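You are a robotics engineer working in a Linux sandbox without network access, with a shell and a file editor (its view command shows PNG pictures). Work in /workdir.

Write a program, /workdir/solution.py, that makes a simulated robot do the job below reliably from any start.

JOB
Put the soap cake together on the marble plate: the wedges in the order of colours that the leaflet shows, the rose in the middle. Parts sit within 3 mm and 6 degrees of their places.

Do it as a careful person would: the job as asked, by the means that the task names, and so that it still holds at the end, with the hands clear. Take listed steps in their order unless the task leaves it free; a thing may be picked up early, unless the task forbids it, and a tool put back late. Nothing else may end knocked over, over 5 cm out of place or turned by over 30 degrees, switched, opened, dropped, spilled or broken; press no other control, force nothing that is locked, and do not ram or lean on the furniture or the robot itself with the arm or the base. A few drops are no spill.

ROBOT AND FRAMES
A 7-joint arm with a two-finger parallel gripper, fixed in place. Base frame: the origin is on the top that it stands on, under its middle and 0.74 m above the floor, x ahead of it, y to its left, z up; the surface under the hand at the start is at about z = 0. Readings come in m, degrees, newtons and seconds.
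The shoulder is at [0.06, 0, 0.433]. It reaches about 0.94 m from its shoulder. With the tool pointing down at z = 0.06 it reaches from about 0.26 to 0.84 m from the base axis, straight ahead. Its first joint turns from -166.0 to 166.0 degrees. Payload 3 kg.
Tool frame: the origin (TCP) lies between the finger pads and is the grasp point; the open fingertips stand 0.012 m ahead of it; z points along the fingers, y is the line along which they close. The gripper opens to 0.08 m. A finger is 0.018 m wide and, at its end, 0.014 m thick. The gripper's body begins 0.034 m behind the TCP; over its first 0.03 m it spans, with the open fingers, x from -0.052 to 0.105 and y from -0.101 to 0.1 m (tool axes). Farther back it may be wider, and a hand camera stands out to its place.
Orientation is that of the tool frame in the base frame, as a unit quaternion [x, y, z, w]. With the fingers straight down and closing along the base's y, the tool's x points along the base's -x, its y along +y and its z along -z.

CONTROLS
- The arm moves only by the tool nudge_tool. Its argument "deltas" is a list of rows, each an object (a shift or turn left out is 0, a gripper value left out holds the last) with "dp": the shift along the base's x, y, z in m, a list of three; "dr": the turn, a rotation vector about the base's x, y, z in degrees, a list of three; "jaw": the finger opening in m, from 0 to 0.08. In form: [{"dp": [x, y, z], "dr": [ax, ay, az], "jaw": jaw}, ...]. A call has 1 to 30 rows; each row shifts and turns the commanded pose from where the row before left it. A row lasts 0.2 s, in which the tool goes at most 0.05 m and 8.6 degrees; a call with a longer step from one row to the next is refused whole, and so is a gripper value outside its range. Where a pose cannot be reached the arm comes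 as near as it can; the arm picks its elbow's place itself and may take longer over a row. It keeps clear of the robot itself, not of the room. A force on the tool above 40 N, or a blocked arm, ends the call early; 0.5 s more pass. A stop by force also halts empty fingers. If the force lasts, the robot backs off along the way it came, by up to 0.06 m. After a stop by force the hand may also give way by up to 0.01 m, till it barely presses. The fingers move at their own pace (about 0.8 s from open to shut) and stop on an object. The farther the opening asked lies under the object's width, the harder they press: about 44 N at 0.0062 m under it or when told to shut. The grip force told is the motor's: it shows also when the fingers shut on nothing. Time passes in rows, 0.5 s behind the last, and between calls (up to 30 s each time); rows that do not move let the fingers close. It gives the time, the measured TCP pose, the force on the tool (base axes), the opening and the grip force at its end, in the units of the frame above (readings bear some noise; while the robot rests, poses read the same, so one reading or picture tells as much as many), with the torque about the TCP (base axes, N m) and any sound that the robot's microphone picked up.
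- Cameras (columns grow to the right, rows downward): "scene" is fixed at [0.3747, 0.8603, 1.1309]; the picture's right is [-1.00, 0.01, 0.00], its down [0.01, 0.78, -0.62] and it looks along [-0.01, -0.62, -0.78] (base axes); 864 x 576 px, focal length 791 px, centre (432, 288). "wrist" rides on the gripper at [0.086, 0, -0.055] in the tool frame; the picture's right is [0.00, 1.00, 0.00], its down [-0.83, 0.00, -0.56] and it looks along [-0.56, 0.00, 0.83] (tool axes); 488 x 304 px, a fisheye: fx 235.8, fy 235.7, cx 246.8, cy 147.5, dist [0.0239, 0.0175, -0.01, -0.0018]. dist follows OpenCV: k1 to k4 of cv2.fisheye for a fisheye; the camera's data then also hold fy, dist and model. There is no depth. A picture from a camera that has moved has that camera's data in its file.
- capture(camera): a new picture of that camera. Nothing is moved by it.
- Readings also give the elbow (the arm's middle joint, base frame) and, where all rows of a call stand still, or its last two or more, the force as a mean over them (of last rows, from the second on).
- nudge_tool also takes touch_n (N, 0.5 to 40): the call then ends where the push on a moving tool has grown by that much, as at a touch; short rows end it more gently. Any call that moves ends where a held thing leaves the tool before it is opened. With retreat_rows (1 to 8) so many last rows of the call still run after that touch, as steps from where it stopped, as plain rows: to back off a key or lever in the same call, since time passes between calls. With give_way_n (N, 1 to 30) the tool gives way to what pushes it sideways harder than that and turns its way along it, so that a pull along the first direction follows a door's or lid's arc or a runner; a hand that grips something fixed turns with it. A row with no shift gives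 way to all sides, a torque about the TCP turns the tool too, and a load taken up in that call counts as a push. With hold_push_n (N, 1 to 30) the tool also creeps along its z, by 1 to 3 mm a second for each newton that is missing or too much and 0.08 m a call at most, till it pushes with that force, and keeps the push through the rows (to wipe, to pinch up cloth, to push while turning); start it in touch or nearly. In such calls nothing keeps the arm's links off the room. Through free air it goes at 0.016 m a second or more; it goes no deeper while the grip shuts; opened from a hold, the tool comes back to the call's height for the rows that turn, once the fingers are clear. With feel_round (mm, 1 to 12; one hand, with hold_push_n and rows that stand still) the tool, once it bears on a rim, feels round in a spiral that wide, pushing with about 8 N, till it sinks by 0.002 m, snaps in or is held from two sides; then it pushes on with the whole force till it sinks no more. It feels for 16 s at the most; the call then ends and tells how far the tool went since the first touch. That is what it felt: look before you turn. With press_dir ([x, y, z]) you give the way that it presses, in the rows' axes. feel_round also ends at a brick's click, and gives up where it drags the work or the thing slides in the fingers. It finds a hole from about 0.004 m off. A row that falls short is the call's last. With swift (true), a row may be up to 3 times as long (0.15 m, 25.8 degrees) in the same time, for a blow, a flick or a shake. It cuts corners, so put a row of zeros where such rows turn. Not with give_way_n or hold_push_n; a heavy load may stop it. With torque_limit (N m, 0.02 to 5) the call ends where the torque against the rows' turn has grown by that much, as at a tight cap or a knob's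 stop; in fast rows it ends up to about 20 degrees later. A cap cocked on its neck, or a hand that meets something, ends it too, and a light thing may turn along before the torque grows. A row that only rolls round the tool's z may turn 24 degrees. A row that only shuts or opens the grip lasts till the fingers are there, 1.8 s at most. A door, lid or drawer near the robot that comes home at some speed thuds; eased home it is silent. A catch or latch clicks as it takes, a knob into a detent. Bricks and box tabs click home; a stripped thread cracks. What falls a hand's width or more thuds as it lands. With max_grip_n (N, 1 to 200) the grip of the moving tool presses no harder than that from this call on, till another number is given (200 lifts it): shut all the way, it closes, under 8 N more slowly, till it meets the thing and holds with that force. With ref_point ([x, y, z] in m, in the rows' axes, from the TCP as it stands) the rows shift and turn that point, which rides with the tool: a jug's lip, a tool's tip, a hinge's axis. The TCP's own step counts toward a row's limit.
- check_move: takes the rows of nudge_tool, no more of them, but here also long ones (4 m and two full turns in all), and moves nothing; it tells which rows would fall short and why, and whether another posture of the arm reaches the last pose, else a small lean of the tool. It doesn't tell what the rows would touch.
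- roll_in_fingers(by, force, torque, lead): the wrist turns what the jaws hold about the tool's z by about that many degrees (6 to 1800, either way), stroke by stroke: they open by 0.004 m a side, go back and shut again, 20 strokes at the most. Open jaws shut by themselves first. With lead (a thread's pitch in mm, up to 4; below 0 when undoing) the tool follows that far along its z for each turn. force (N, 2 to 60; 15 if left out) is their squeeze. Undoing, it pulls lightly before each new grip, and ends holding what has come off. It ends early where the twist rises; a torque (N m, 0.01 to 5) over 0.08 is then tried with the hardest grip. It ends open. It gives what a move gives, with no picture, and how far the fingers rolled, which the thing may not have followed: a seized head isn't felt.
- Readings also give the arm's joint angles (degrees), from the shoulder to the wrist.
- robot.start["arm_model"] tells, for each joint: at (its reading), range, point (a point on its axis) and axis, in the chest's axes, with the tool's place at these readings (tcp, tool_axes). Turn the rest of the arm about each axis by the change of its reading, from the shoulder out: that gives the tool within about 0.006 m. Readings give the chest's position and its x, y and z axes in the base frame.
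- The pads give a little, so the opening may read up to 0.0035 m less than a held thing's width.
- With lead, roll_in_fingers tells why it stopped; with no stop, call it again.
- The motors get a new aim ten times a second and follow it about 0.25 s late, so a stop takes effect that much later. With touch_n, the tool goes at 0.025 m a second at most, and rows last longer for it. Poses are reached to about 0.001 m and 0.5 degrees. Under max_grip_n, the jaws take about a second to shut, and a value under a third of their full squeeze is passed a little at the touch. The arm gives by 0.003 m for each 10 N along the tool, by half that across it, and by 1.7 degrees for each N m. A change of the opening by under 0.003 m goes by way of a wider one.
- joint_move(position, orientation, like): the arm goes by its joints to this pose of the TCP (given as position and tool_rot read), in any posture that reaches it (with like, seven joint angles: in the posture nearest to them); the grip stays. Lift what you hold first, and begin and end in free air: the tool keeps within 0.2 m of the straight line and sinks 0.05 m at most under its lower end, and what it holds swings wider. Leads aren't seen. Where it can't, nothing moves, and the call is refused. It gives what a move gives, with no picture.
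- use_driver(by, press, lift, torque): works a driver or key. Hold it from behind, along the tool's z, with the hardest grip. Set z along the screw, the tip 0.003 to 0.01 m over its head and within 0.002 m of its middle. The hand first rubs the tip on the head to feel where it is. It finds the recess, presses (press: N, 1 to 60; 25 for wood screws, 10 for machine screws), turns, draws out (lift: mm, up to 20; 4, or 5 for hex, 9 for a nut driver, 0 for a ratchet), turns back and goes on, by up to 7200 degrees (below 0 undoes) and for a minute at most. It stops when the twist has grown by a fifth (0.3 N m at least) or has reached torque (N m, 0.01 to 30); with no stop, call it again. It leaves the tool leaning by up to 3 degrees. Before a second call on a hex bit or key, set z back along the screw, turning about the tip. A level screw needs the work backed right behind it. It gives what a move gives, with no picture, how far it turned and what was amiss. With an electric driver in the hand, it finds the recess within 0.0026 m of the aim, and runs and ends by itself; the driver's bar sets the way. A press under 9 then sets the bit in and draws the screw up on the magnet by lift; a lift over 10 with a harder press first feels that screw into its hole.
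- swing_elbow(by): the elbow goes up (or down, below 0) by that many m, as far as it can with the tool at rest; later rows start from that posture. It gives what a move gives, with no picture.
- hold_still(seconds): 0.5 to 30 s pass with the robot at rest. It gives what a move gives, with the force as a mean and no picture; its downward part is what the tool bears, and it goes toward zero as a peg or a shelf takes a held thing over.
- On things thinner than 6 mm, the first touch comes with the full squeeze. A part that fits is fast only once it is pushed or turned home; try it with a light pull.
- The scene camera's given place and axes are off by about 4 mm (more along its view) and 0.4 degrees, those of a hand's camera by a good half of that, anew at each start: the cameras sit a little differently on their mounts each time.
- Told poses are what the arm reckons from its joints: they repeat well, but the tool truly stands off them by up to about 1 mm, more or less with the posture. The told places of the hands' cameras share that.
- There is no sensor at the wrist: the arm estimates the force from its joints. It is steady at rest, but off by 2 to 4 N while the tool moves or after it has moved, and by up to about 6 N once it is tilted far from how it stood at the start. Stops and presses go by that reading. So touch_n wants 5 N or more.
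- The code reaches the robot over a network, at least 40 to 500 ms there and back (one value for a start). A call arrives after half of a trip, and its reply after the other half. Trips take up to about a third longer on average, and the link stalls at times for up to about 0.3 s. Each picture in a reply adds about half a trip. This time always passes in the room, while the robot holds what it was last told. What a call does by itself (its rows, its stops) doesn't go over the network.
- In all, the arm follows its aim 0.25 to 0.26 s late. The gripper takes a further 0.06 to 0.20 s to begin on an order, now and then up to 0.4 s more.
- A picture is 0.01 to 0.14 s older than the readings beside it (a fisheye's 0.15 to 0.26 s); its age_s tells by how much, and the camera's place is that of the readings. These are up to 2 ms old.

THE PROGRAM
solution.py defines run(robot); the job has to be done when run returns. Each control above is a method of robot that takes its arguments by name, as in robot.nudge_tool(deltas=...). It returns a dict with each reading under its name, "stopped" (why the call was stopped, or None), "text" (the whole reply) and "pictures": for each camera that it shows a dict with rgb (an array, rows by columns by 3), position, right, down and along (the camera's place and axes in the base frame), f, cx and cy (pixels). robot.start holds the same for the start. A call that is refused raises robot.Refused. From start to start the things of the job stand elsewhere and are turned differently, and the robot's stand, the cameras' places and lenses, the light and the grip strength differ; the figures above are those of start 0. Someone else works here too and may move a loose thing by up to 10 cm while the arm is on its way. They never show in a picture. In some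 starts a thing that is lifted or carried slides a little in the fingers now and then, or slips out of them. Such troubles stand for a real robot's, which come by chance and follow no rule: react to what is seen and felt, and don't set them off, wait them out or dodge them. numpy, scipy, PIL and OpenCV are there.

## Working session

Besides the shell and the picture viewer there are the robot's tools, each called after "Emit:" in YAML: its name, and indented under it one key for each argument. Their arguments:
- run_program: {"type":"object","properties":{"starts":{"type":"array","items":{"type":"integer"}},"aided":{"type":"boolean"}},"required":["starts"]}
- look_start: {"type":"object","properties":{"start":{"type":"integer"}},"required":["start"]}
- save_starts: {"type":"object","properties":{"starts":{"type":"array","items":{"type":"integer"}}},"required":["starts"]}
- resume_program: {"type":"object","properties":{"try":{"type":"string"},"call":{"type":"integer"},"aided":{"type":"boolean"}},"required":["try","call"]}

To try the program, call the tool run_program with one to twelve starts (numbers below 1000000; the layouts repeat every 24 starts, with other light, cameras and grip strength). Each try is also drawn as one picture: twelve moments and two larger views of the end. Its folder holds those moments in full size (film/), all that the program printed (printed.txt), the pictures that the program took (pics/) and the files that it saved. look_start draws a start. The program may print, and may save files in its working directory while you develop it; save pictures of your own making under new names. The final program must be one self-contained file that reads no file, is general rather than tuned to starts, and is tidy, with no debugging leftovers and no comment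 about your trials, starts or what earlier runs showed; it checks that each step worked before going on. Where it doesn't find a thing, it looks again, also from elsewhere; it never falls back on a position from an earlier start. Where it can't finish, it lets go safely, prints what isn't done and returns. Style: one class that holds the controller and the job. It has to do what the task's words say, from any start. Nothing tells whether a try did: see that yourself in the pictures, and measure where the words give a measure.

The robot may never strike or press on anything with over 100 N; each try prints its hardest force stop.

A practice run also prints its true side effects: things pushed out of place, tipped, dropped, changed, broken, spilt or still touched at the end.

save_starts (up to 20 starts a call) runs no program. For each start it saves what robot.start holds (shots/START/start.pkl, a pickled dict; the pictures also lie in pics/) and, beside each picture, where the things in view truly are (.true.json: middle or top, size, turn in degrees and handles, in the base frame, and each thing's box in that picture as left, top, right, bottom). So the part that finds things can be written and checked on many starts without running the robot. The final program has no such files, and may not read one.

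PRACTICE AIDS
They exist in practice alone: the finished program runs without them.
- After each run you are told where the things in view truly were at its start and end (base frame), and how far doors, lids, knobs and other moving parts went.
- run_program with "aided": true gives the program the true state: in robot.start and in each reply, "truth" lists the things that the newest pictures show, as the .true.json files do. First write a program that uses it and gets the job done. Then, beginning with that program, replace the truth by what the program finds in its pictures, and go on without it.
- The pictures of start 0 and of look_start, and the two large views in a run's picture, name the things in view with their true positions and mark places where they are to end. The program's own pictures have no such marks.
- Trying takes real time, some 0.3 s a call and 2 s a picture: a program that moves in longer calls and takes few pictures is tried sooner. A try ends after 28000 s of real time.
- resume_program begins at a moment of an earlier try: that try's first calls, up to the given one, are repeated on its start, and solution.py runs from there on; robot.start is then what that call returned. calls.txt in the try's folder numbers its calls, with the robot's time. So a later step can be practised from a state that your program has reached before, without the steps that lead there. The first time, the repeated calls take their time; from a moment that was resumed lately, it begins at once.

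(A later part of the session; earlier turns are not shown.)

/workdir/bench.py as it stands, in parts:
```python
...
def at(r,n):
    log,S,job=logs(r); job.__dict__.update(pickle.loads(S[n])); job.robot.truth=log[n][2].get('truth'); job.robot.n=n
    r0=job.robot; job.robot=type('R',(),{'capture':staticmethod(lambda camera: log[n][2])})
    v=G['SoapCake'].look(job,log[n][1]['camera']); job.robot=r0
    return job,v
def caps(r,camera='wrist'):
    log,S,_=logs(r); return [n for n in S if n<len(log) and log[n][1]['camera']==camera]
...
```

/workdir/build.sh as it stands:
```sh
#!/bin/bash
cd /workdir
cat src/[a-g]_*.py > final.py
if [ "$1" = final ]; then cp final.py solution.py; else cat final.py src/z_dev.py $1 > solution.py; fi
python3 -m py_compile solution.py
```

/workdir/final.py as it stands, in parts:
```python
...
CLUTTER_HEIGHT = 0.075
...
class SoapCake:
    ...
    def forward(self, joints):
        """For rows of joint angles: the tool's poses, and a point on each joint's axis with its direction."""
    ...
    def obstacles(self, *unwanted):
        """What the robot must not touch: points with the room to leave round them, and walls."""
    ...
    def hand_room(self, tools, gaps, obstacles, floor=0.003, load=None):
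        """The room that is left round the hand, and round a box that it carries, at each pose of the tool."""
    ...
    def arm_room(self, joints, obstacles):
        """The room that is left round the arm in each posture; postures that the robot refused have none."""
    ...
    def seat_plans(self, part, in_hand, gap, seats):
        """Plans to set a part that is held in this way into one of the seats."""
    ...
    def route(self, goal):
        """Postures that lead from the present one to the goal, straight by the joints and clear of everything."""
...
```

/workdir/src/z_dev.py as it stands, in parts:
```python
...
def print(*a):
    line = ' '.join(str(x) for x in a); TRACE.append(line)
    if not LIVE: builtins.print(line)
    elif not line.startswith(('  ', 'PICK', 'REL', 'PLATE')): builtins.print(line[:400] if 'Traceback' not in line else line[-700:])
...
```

```bash
cd /workdir; cut -c1-200 runs/020_start28/trace.txt | grep -v "^   seat\|^   in \|^   gap" | head -30; echo; cut -c1-200 runs/020_start32/trace.txt | grep -v "^   seat\|^   in " | head -50
```

```text
   [2] scene 2.8s +yellow +pink +yellow +purple +rose +purple +pink +black +black
   READ [24] None None
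   READ [27] None None
   READ [32] None None
   READ [35] None None
PLATE [35] (0.2470,0.4500,-0.0000 h-88.6 t0.1) err[-0.0, 0.0, -0.0] -0.6d T0 leaflet True (array([ 1.1, -1.7,  3.3]), -0.0)
   READ [38] ['yellow', 'black', 'pink', 'purple', 'yellow', 'black', 'pink', 'purple'] ['pink', 'purple', 'yellow', 'black']
PICK [43] pink (0.2552,0.0640,0.0001 h-85.5 t0.0) err[0.2, 0.0, 0.1] -0.5d T0 tilt 0 seat=True open 0.060 q=[-15, 14, 7, 167, -122, 2, -72]
FORCED [52] ('tip', (0, -55, 0)) pink
Looking again: the part slipped out of the fingers.
   [57] scene 2.2s +pink(0.2184,0.0597,0.0176 h74.9 t90.0)
PICK [65] pink (0.1998,0.7591,0.0003 h-135.7 t0.1) err[-0.2, 0.2, 0.3] -0.7d T0 tilt 0 seat=True open 0.060 q=[79, 66, 2, 58, -2, 55, -54]
   [77] wrist 0.8s held[-0.0, 0.0, 32.1] t0.4 q[0.93 0.9 ] err[-0.3, 0.6, -0.0] -0.3d T0
REL [80] pink (0.1945,0.4486,0.0162 h-178.3 t0.2) F=[-0.9, 0.0, 1.5] clock 178.6
PICK [88] yellow (0.2541,0.1558,0.0001 h-137.5 t0.1) err[0.1, 0.8, 0.1] -0.5d T0 tilt 0 seat=False open 0.060 q=[44, 17, -23, 162, -104, -7, -7]
   [101] wrist 0.7s held[0.1, 0.0, 31.7] t0.0 q[0.94 0.9 ] err[-0.9, 0.0, -0.1] -0.0d T0
REL [103] yellow (-0.0199,0.4902,0.0003 h-120.0 t0.3) F=[0.7, 1.0, 0.3] clock 230.1
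Looking again: the pink part cannot be reached.
Looking again: the pink part cannot be reached.
Looking again: the pink part cannot be reached.
Looking again: the pink part cannot be reached.
Looking again: the pink part cannot be reached.
Not done: these parts are not in their places: pink, purple, purple, yellow, yellow, black, black, rose.
END [('pink', [2]), ('purple', [3, 7]), ('yellow', [0, 4]), ('black', [1, 5]), ('rose', [8])] cpu 51 mount [ 85.1  -1.6 -54.5]

   [2] scene 3.4s +yellow +yellow +purple +purple +rose +black +pink +pink +black
   READ [17] None None
   READ [20] None None
   READ [25] None None
   READ [28] None None
PLATE [28] (0.5611,0.1034,0.0000 h-135.1 t0.0) err[0.1, 0.4, 0.0] -0.1d T0 leaflet True None
   READ [31] ['yellow', 'black', 'pink', 'purple', 'yellow', 'black', 'pink', 'purple'] ['pink', 'purple', 'yellow', 'black']
PICK [34] pink (0.4897,-0.0376,0.0007 h107.7 t0.1) err[-0.3, 0.4, 0.7] -0.3d T0 tilt 0 seat=True open 0.060 q=[-9, 22, 3, 148, -7, 10, -18]
   gap 0.0479 in hand[-0.4, 0.0, 33.1]
FORCED [43] ('tip', (0, -55, 0)) pink
Looking again: the part slipped out of the fingers.
   [48] scene 2.7s +pink(0.5148,-0.0716,0.0176 h131.5 t90.0)
PICK [53] pink (0.7254,0.4075,0.0003 h107.1 t0.1) err[-0.7, 0.4, 0.3] -0.9d T0 tilt 0 seat=True open 0.060 q=[41, 61, -12, 72, 13, 38, 9]
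   gap 0.0476 in hand[-1.2, 0.0, 41.6]
   [65] wrist 1.1s held[-1.6, 0.1, 41.5] t0.4 q[0.74 0.79] err[0.0, 0.3, 0.7] -0.2d T0
REL [70] pink (0.5244,0.1401,0.0163 h135.2 t0.4) F=[-0.1, -0.4, -0.5] clock 167.7
PICK [77] yellow (0.3697,-0.0833,0.0003 h-83.0 t0.1) err[-0.3, -0.4, 0.3] -0.0d T0 tilt 0 seat=False open 0.060 q=[-14, 14, 2, 167, 10, -1, -29]
   gap 0.0479 in hand[-0.5, -0.0, 32.3]
   [88] wrist 1.0s held[-0.8, -0.2, 32.0] t0.1 q[0.74 0.89] err[0.3, 0.4, 0.4] 0.2d T0
REL [90] yellow (0.3698,-0.3797,0.0003 h-89.9 t0.1) F=[0.0, -1.2, 1.7] clock 216.4
PICK [99] pink (0.5148,-0.0710,0.0178 h133.1 t90.0) err[-0.3, 0.2, -0.2] 0.1d T90 tilt 50 seat=False open 0.030 q=[-45, 23, 11, 150, 102, 44, -1]
Looking again: the fingers shut without the pink part.
PICK [110] pink (0.5209,-0.0654,0.0180 h133.4 t90.0) err[-0.2, -0.3, -0.0] 0.4d T90 tilt 50 seat=False open 0.030 q=[-44, 21, 10, 151, 101, 45, 0]
   [117] stopped: stopped in row 5: the held thing left the tool; the commanded pose is now the measured one F=[-3.6, 1.0, 1.7]
Looking again: the part slipped out of the fingers.
   [119] scene 3.5s +pink(0.4988,-0.0838,-0.0000 h107.8 t0.0)
PICK [124] pink (0.4992,-0.0838,0.0003 h107.4 t0.1) err[-0.8, 0.1, 0.3] -0.6d T0 tilt 0 seat=True open 0.060 q=[-8, 23, -2, 145, 4, 12, -31]
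   gap 0.0479 in hand[-0.6, 0.0, 31.8]
FORCED [133] ('tip', (70, 0, 0)) pink
Looking again: the part slipped out of the fingers.
   [138] scene 4.3s +pink(0.5054,-0.1117,0.0240 h127.0 t90.0)
Looking again: the pink part cannot be reached.
Looking again: the pink part cannot be reached.
Not done: these parts are not in their places: pink, purple, purple, yellow, yellow, black, black, rose.
END [('pink', [2]), ('purple', [3, 7]), ('yellow', [0, 4]), ('black', [1, 5]), ('rose', [8])] cpu 91 mount [ 82.3   0.8 -54.9]
```

View /workdir/runs/020_start32/film.png

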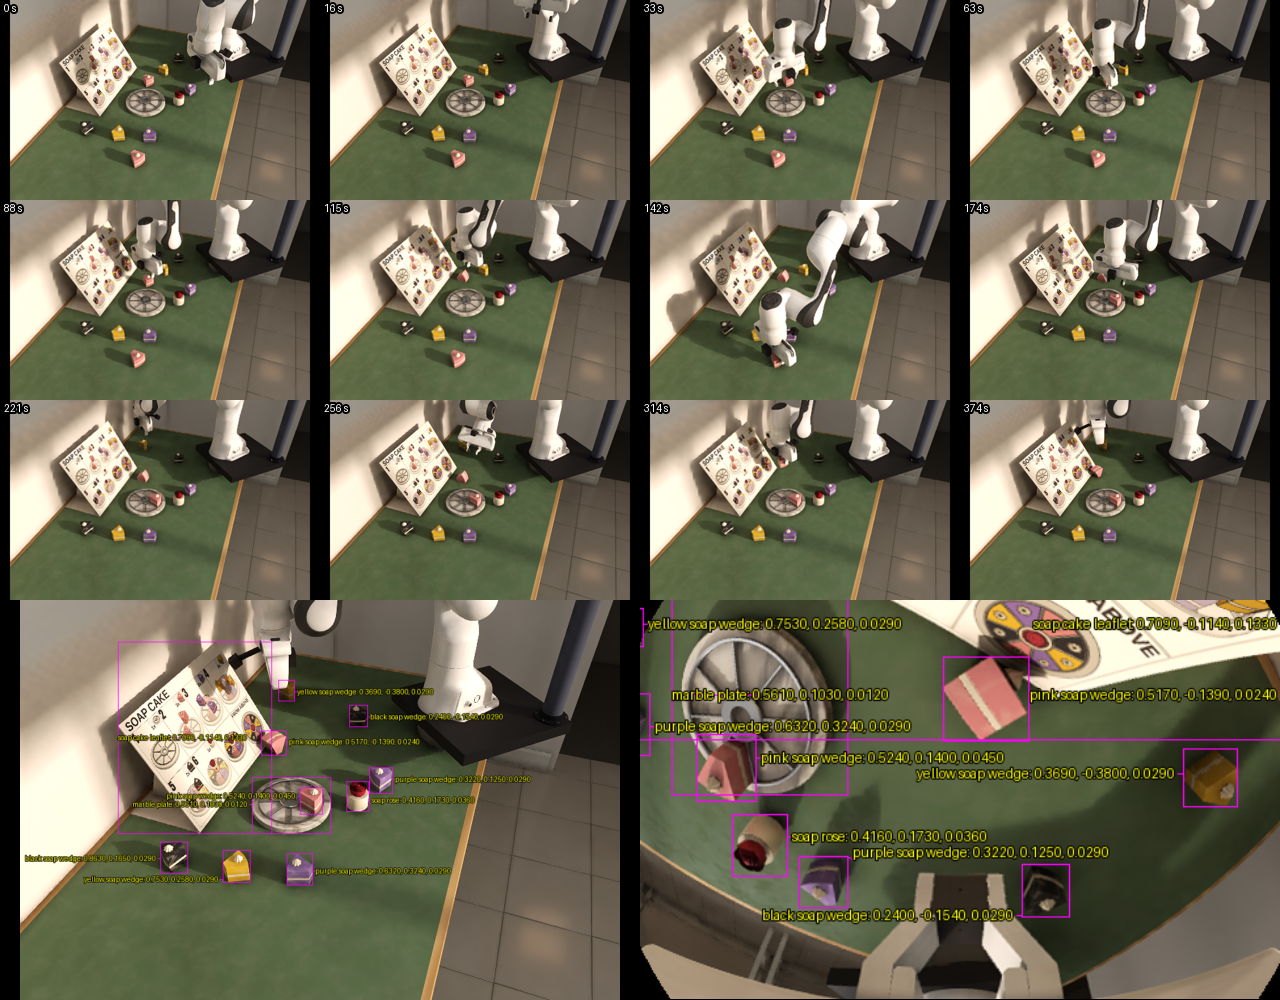

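```bash
cd /workdir && ./build.sh
```

```text
(no output)
```

Emit:
run_program:
  starts: [6,26,28,32,25,27]
  aided: true

```text
start 6: the program ran to its end; ended at 567 s after 289 calls; force stops 0; side effects: none; picture: runs/021_start6/film.png
truly, at the start (base frame, m): marble plate middle [0.166, 0.321, 0.012], turned 129.0 degrees; pink soap wedge middle [0.411, 0.428, 0.029], turned -121.0 degrees; purple soap wedge middle [0.175, 0.644, 0.029], turned 168.0 degrees; yellow soap wedge middle [0.403, 0.22, 0.029], turned -79.0 degrees; black soap wedge middle [0.234, 0.569, 0.029], turned -96.0 degrees; pink soap wedge middle [0.364, 0.605, 0.029], turned 13.0 degrees; purple soap wedge middle [0.102, 0.523, 0.029], turned -161.0 degrees; yellow soap wedge middle [0.311, 0.691, 0.029], turned -98.0 degrees; black soap wedge middle [0.373, 0.068, 0.029], turned 1.0 degrees; soap rose middle [0.16, 0.749, 0.036], turned -81.0 degrees
truly, at the end (base frame, m): marble plate middle [0.166, 0.321, 0.012], turned 129.0 degrees; pink soap wedge middle [0.218, 0.315, 0.045], turned -6.0 degrees; purple soap wedge middle [0.126, 0.288, 0.045], turned -140.0 degrees; yellow soap wedge middle [0.171, 0.373, 0.045], turned 85.0 degrees; black soap wedge middle [0.199, 0.281, 0.045], turned -51.0 degrees; pink soap wedge middle [0.114, 0.327, 0.045], turned 174.0 degrees; purple soap wedge middle [0.207, 0.353, 0.045], turned 39.0 degrees; yellow soap wedge middle [0.161, 0.27, 0.045], turned -95.0 degrees; black soap wedge middle [0.133, 0.36, 0.045], turned 129.0 degrees; soap rose middle [0.166, 0.321, 0.052], turned -78.0 degrees; soap cake leaflet middle [0.568, 0.396, 0.133], turned -90.0 degrees
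The cake is put together.
END [] cpu 97 mount [ 86.5  -0.3 -55.9]

start 26: the program ran to its end; ended at 530 s after 271 calls; force stops 0; side effects: none; picture: runs/021_start26/film.png
truly, at the start (base frame, m): marble plate middle [0.547, 0.239, 0.012], turned 14.0 degrees; pink soap wedge middle [0.795, 0.205, 0.029], turned 174.0 degrees; purple soap wedge middle [0.246, 0.399, 0.029], turned -32.0 degrees; yellow soap wedge middle [0.718, 0.159, 0.029], turned 71.0 degrees; black soap wedge middle [0.363, 0.31, 0.029], turned 12.0 degrees; pink soap wedge middle [0.24, 0.125, 0.029], turned 65.0 degrees; purple soap wedge middle [0.657, 0.055, 0.029], turned -118.0 degrees; yellow soap wedge middle [0.444, 0.066, 0.029], turned -45.0 degrees; black soap wedge middle [0.905, 0.155, 0.029], turned 3.0 degrees; soap rose middle [0.292, -0.042, 0.036], turned -120.0 degrees
truly, at the end (base frame, m): marble plate middle [0.547, 0.239, 0.012], turned 14.0 degrees; pink soap wedge middle [0.534, 0.289, 0.045], turned 104.0 degrees; purple soap wedge middle [0.503, 0.265, 0.045], turned 148.0 degrees; yellow soap wedge middle [0.597, 0.251, 0.045], turned 14.0 degrees; black soap wedge middle [0.574, 0.284, 0.045], turned 59.0 degrees; pink soap wedge middle [0.559, 0.188, 0.045], turned -76.0 degrees; purple soap wedge middle [0.592, 0.211, 0.045], turned -31.0 degrees; yellow soap wedge middle [0.497, 0.226, 0.045], turned -166.0 degrees; black soap wedge middle [0.52, 0.194, 0.045], turned -121.0 degrees; soap rose middle [0.547, 0.238, 0.052], turned -106.0 degrees; soap cake leaflet middle [0.533, 0.484, 0.133], turned 0.0 degrees
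The cake is put together.
END [] cpu 70 mount [ 85.2   0.7 -54.5]

start 28: the program ran to its end; ended at 548 s after 245 calls; force stops 0; side effects: none; picture: runs/021_start28/film.png
truly, at the start (base frame, m): marble plate middle [0.247, 0.45, 0.012], turned -88.0 degrees; pink soap wedge middle [0.255, 0.064, 0.029], turned -85.0 degrees; purple soap wedge middle [0.094, 0.707, 0.029], turned 162.0 degrees; yellow soap wedge middle [0.254, 0.155, 0.029], turned -137.0 degrees; black soap wedge middle [0.196, 0.605, 0.029], turned 71.0 degrees; pink soap wedge middle [0.2, 0.759, 0.029], turned -135.0 degrees; purple soap wedge middle [0.287, 0.248, 0.029], turned 26.0 degrees; yellow soap wedge middle [0.092, 0.578, 0.029], turned -161.0 degrees; black soap wedge middle [0.179, 0.283, 0.029], turned -53.0 degrees; soap rose middle [0.366, 0.719, 0.036], turned -111.0 degrees; soap cake leaflet middle [0.527, 0.45, 0.133], turned -90.0 degrees
truly, at the end (base frame, m): marble plate middle [0.247, 0.45, 0.012], turned -88.0 degrees; pink soap wedge middle [0.299, 0.452, 0.045], turned 2.0 degrees; purple soap wedge middle [0.211, 0.412, 0.045], turned -134.0 degrees; yellow soap wedge middle [0.249, 0.398, 0.045], turned -88.0 degrees; black soap wedge middle [0.209, 0.486, 0.045], turned 137.0 degrees; pink soap wedge middle [0.195, 0.448, 0.045], turned -179.0 degrees; purple soap wedge middle [0.282, 0.488, 0.045], turned 47.0 degrees; yellow soap wedge middle [0.246, 0.503, 0.045], turned 91.0 degrees; black soap wedge middle [0.285, 0.415, 0.045], turned -43.0 degrees; soap rose middle [0.247, 0.45, 0.052], turned -120.0 degrees; soap cake leaflet middle [0.527, 0.45, 0.133], turned -90.0 degrees
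The cake is put together.
END [] cpu 83 mount [ 85.1  -1.9 -54.4]

start 32: the program ran to its end; ended at 650 s after 283 calls; force stops 0; side effects: none; picture: runs/021_start32/film.png
truly, at the start (base frame, m): marble plate middle [0.561, 0.103, 0.012], turned -135.0 degrees; pink soap wedge middle [0.49, -0.038, 0.029], turned 108.0 degrees; purple soap wedge middle [0.632, 0.324, 0.029], turned -47.0 degrees; yellow soap wedge middle [0.37, -0.083, 0.029], turned -83.0 degrees; black soap wedge middle [0.863, 0.165, 0.029], turned 3.0 degrees; pink soap wedge middle [0.726, 0.407, 0.029], turned 108.0 degrees; purple soap wedge middle [0.322, 0.125, 0.029], turned -2.0 degrees; yellow soap wedge middle [0.753, 0.258, 0.029], turned -176.0 degrees; black soap wedge middle [0.24, -0.154, 0.029], turned -46.0 degrees; soap rose middle [0.416, 0.173, 0.036], turned -94.0 degrees
truly, at the end (base frame, m): marble plate middle [0.561, 0.103, 0.012], turned -135.0 degrees; pink soap wedge middle [0.524, 0.139, 0.045], turned 135.0 degrees; purple soap wedge middle [0.614, 0.103, 0.045], turned 0.0 degrees; yellow soap wedge middle [0.525, 0.067, 0.045], turned -135.0 degrees; black soap wedge middle [0.562, 0.156, 0.045], turned 90.0 degrees; pink soap wedge middle [0.599, 0.067, 0.045], turned -45.0 degrees; purple soap wedge middle [0.509, 0.103, 0.045], turned -180.0 degrees; yellow soap wedge middle [0.598, 0.14, 0.045], turned 45.0 degrees; black soap wedge middle [0.561, 0.051, 0.045], turned -90.0 degrees; soap rose middle [0.561, 0.103, 0.052], turned -89.0 degrees; soap cake leaflet middle [0.709, -0.114, 0.133], turned -135.0 degrees
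The cake is put together.
END [] cpu 116 mount [ 82.6   1.  -54.6]

start 25: the program ran to its end; ended at 423 s after 235 calls; force stops 0; side effects: none; picture: runs/021_start25/film.png
truly, at the start (base frame, m): marble plate middle [0.542, 0.135, 0.012], turned -4.0 degrees; pink soap wedge middle [0.587, -0.048, 0.029], turned -172.0 degrees; purple soap wedge middle [0.233, 0.244, 0.029], turned 124.0 degrees; yellow soap wedge middle [0.57, -0.151, 0.029], turned -96.0 degrees; black soap wedge middle [0.44, -0.115, 0.029], turned 32.0 degrees; pink soap wedge middle [0.352, 0.045, 0.029], turned 166.0 degrees; purple soap wedge middle [0.776, 0.267, 0.029], turned 88.0 degrees; yellow soap wedge middle [0.738, 0.124, 0.029], turned 16.0 degrees; black soap wedge middle [0.908, 0.061, 0.029], turned -89.0 degrees; soap rose middle [0.255, -0.007, 0.036], turned -126.0 degrees; soap cake leaflet middle [0.507, 0.367, 0.133], turned 1.0 degrees
truly, at the end (base frame, m): marble plate middle [0.542, 0.135, 0.012], turned -4.0 degrees; pink soap wedge middle [0.538, 0.083, 0.045], turned -95.0 degrees; purple soap wedge middle [-0.109, 0.371, 0.029], turned 60.0 degrees; yellow soap wedge middle [0.57, -0.151, 0.029], turned -96.0 degrees; black soap wedge middle [0.44, -0.115, 0.029], turned 32.0 degrees; pink soap wedge middle [0.546, 0.187, 0.045], turned 86.0 degrees; purple soap wedge middle [0.508, 0.174, 0.045], turned 130.0 degrees; yellow soap wedge middle [0.738, 0.124, 0.029], turned 16.0 degrees; black soap wedge middle [0.908, 0.061, 0.029], turned -89.0 degrees; soap rose middle [0.255, -0.007, 0.036], turned -126.0 degrees
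Looking again: there is no free way for the arm.
Not done: these parts are not in their places: purple, yellow, yellow, black, black, rose.
END [('purple', [7]), ('yellow', [0, 4]), ('black', [1, 5]), ('rose', [8])] cpu 89 mount [ 85.4   0.8 -55.1]

start 27: the program ran to its end; ended at 517 s after 273 calls; force stops 0; side effects: none; picture: runs/021_start27/film.png
truly, at the start (base frame, m): marble plate middle [0.43, -0.303, 0.012], turned -177.0 degrees; pink soap wedge middle [0.252, -0.272, 0.029], turned 129.0 degrees; purple soap wedge middle [0.824, -0.218, 0.029], turned 88.0 degrees; yellow soap wedge middle [0.366, -0.095, 0.029], turned 121.0 degrees; black soap wedge middle [0.717, -0.32, 0.029], turned -80.0 degrees; pink soap wedge middle [0.723, -0.121, 0.029], turned 61.0 degrees; purple soap wedge middle [0.087, -0.235, 0.029], turned -58.0 degrees; yellow soap wedge middle [0.631, -0.255, 0.029], turned -144.0 degrees; black soap wedge middle [0.184, -0.417, 0.029], turned 2.0 degrees; soap rose middle [0.53, -0.146, 0.036], turned -8.0 degrees
truly, at the end (base frame, m): marble plate middle [0.43, -0.303, 0.012], turned -177.0 degrees; pink soap wedge middle [0.432, -0.355, 0.045], turned -88.0 degrees; purple soap wedge middle [0.391, -0.269, 0.045], turned 138.0 degrees; yellow soap wedge middle [0.379, -0.306, 0.045], turned -177.0 degrees; black soap wedge middle [0.395, -0.342, 0.045], turned -133.0 degrees; pink soap wedge middle [0.428, -0.251, 0.045], turned 93.0 degrees; purple soap wedge middle [0.468, -0.339, 0.045], turned -42.0 degrees; yellow soap wedge middle [0.483, -0.3, 0.045], turned 3.0 degrees; black soap wedge middle [0.465, -0.264, 0.045], turned 48.0 degrees; soap rose middle [0.431, -0.304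, 0.052], turned -5.0 degrees; soap cake leaflet middle [0.457, -0.542, 0.133], turned -180.0 degrees
The cake is put together.
END [] cpu 86 mount [ 85.8  -0.5 -53.3]
```

```bash
cd /workdir; cut -c1-190 runs/021_start25/trace.txt | grep -v "^   seat\|^   in \|^   gap\|held" | head -40
```

```text
   [2] scene 2.7s +purple +yellow +yellow +rose +pink +pink +black +purple +black
PLATE [16] (0.5408,0.1347,-0.0000 h-4.5 t0.1) err[-1.2, -0.3, -0.0] -0.5d T0 leaflet True (array([1.3, 2. , 1.7]), -0.0)
PICK [19] pink (0.5860,-0.0475,-0.0002 h-171.8 t0.0) err[-1.0, 0.5, -0.2] 0.2d T0 tilt 0 seat=True open 0.060 q=[-3, 30, -2, 130, 3, 20, 74]
REL [35] pink (0.5373,0.0833,0.0167 h-94.5 t0.4) F=[0.0, -1.5, 2.3] clock 69.7
PICK [42] pink (0.3512,0.0452,0.0000 h166.1 t0.1) err[-0.8, 0.2, 0.0] 0.1d T0 tilt 0 seat=True open 0.060 q=[-14, 15, 6, 164, -66, 2, -18]
REL [58] pink (0.5452,0.1870,0.0163 h85.8 t0.2) F=[2.1, -0.8, 1.6] clock 111.4
PICK [67] purple (0.7757,0.2670,-0.0005 h87.9 t0.1) err[-0.4, -0.0, -0.5] -0.1d T0 tilt 0 seat=True open 0.060 q=[16, 64, 7, 64, -8, 53, 26]
REL [84] purple (0.5077,0.1744,0.0159 h130.2 t0.1) F=[1.5, -1.4, 2.0] clock 153.5
PICK [92] purple (0.2320,0.2438,0.0001 h124.5 t0.0) err[-1.0, -0.2, 0.1] 0.5d T0 tilt 30 seat=False open 0.060 q=[45, 18, 5, 149, 9, 42, 7]
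REL [109] purple (-0.1102,0.3689,-0.0004 h60.0 t0.2) F=[0.0, 1.3, 2.6] clock 201.0
PICK [118] purple (-0.1098,0.3687,-0.0003 h60.2 t0.1) err[0.2, -1.3, -0.3] 0.2d T0 tilt 0 seat=True open 0.060 q=[78, 24, 27, 149, -48, 14, -180]
REL [130] purple (-0.1087,0.3694,-0.0003 h60.1 t0.1) F=[-0.9, -1.9, 2.8] clock 238.9
PICK [137] purple (-0.1090,0.3689,-0.0002 h60.2 t0.1) err[-0.1, -1.1, -0.2] 0.2d T0 tilt 0 seat=True open 0.060 q=[78, 24, 26, 149, -48, 14, -180]
REL [149] purple (-0.1097,0.3696,-0.0002 h60.0 t0.1) F=[1.2, -0.1, 2.6] clock 273.0
PICK [156] purple (-0.1100,0.3692,-0.0002 h60.1 t0.1) err[-0.0, -0.8, -0.2] 0.1d T0 tilt 0 seat=True open 0.060 q=[78, 24, 27, 149, -49, 14, -179]
REL [168] purple (-0.1101,0.3694,-0.0005 h60.0 t0.4) F=[0.0, -0.3, 1.8] clock 307.5
PICK [175] purple (-0.1103,0.3691,-0.0001 h60.0 t0.1) err[-0.3, -0.9, -0.1] -0.0d T0 tilt 0 seat=True open 0.060 q=[78, 24, 26, 149, -48, 14, -180]
REL [187] purple (-0.1090,0.3700,-0.0004 h60.1 t0.1) F=[-0.9, -1.0, 1.1] clock 340.4
PICK [194] purple (-0.1090,0.3698,-0.0002 h59.8 t0.1) err[0.9, -1.2, -0.2] -0.2d T0 tilt 0 seat=True open 0.060 q=[77, 24, 28, 149, -49, 15, -179]
REL [206] purple (-0.1091,0.3696,-0.0002 h59.8 t0.1) F=[-0.3, -1.7, 2.3] clock 374.8
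PICK [213] purple (-0.1096,0.3699,-0.0001 h59.8 t0.1) err[0.4, -1.1, -0.1] -0.2d T0 tilt 0 seat=True open 0.060 q=[77, 24, 28, 149, -49, 15, -179]
Looking again: there is no free way for the arm.
REL [227] purple (-0.1088,0.3698,-0.0002 h60.1 t0.1) F=[0.7, -1.3, 1.7] clock 412.9
Not done: these parts are not in their places: purple, yellow, yellow, black, black, rose.
END [('purple', [7]), ('yellow', [0, 4]), ('black', [1, 5]), ('rose', [8])] cpu 89 mount [ 85.4   0.8 -55.1]
```

View /workdir/runs/021_start25/film.png

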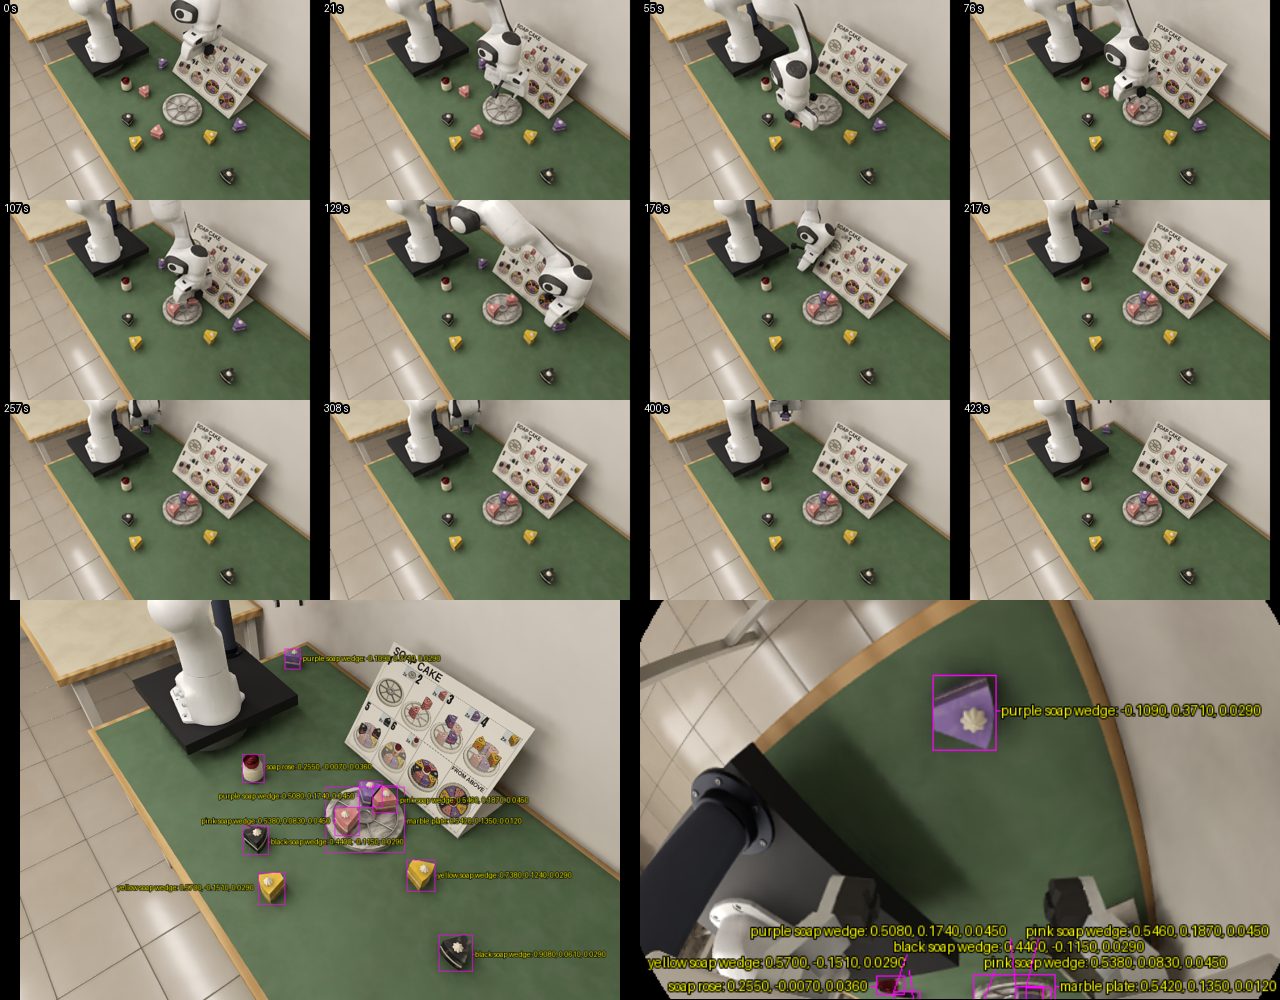

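```bash
cd /workdir && cat > t32.py <<'E'
from bench import *
import time
r='021_start25'; n=[n for n in caps(r) if n>122][0]; job,v=at(r,n); print(n,job.held and job.held.kind,job.joints.round())
part=job.held; ob=job.obstacles(); print('walls',ob.walls,ob.wall_offsets)
print('room here',job.arm_room(job.joints[None],ob),job.hand_room(job.tool[None],job.gap,ob,CLUTTER_HEIGHT))
for p in job.seat_plans(part,part.in_hand,0.056,[7]):
    t=time.time(); print(p.joints.round(),[job.route(p.joints) is not None for _ in range(4)],time.time()-t)
    path=np.linspace(job.joints,p.joints,14); print(job.arm_room(path,ob).round(3)); print(job.hand_room(job.forward(path)[0],job.gap,ob,CLUTTER_HEIGHT).round(3))
E
python3 t32.py
```

```text
128 purple [  77.   24.   28.  149.  -49.   14. -180.]
walls [[ 0.0052439  -0.99998625]
 [ 0.99998625  0.0052439 ]] [-0.48585071 -0.3       ]
room here [0.02781621] [0.00925451]
[ -17.   30.   24.  130.  -30.   25. -189.] [False, True, False, False] 6.746074914932251
[ 0.028  0.035  0.013 -0.001 -0.006 -0.002 -0.001 -0.027 -0.019  0.011
  0.048  0.093  0.129  0.129]
[ 0.009 -0.015 -0.03  -0.046 -0.057 -0.056 -0.043 -0.032 -0.019 -0.006
 -0.005  0.025  0.054  0.055]
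```

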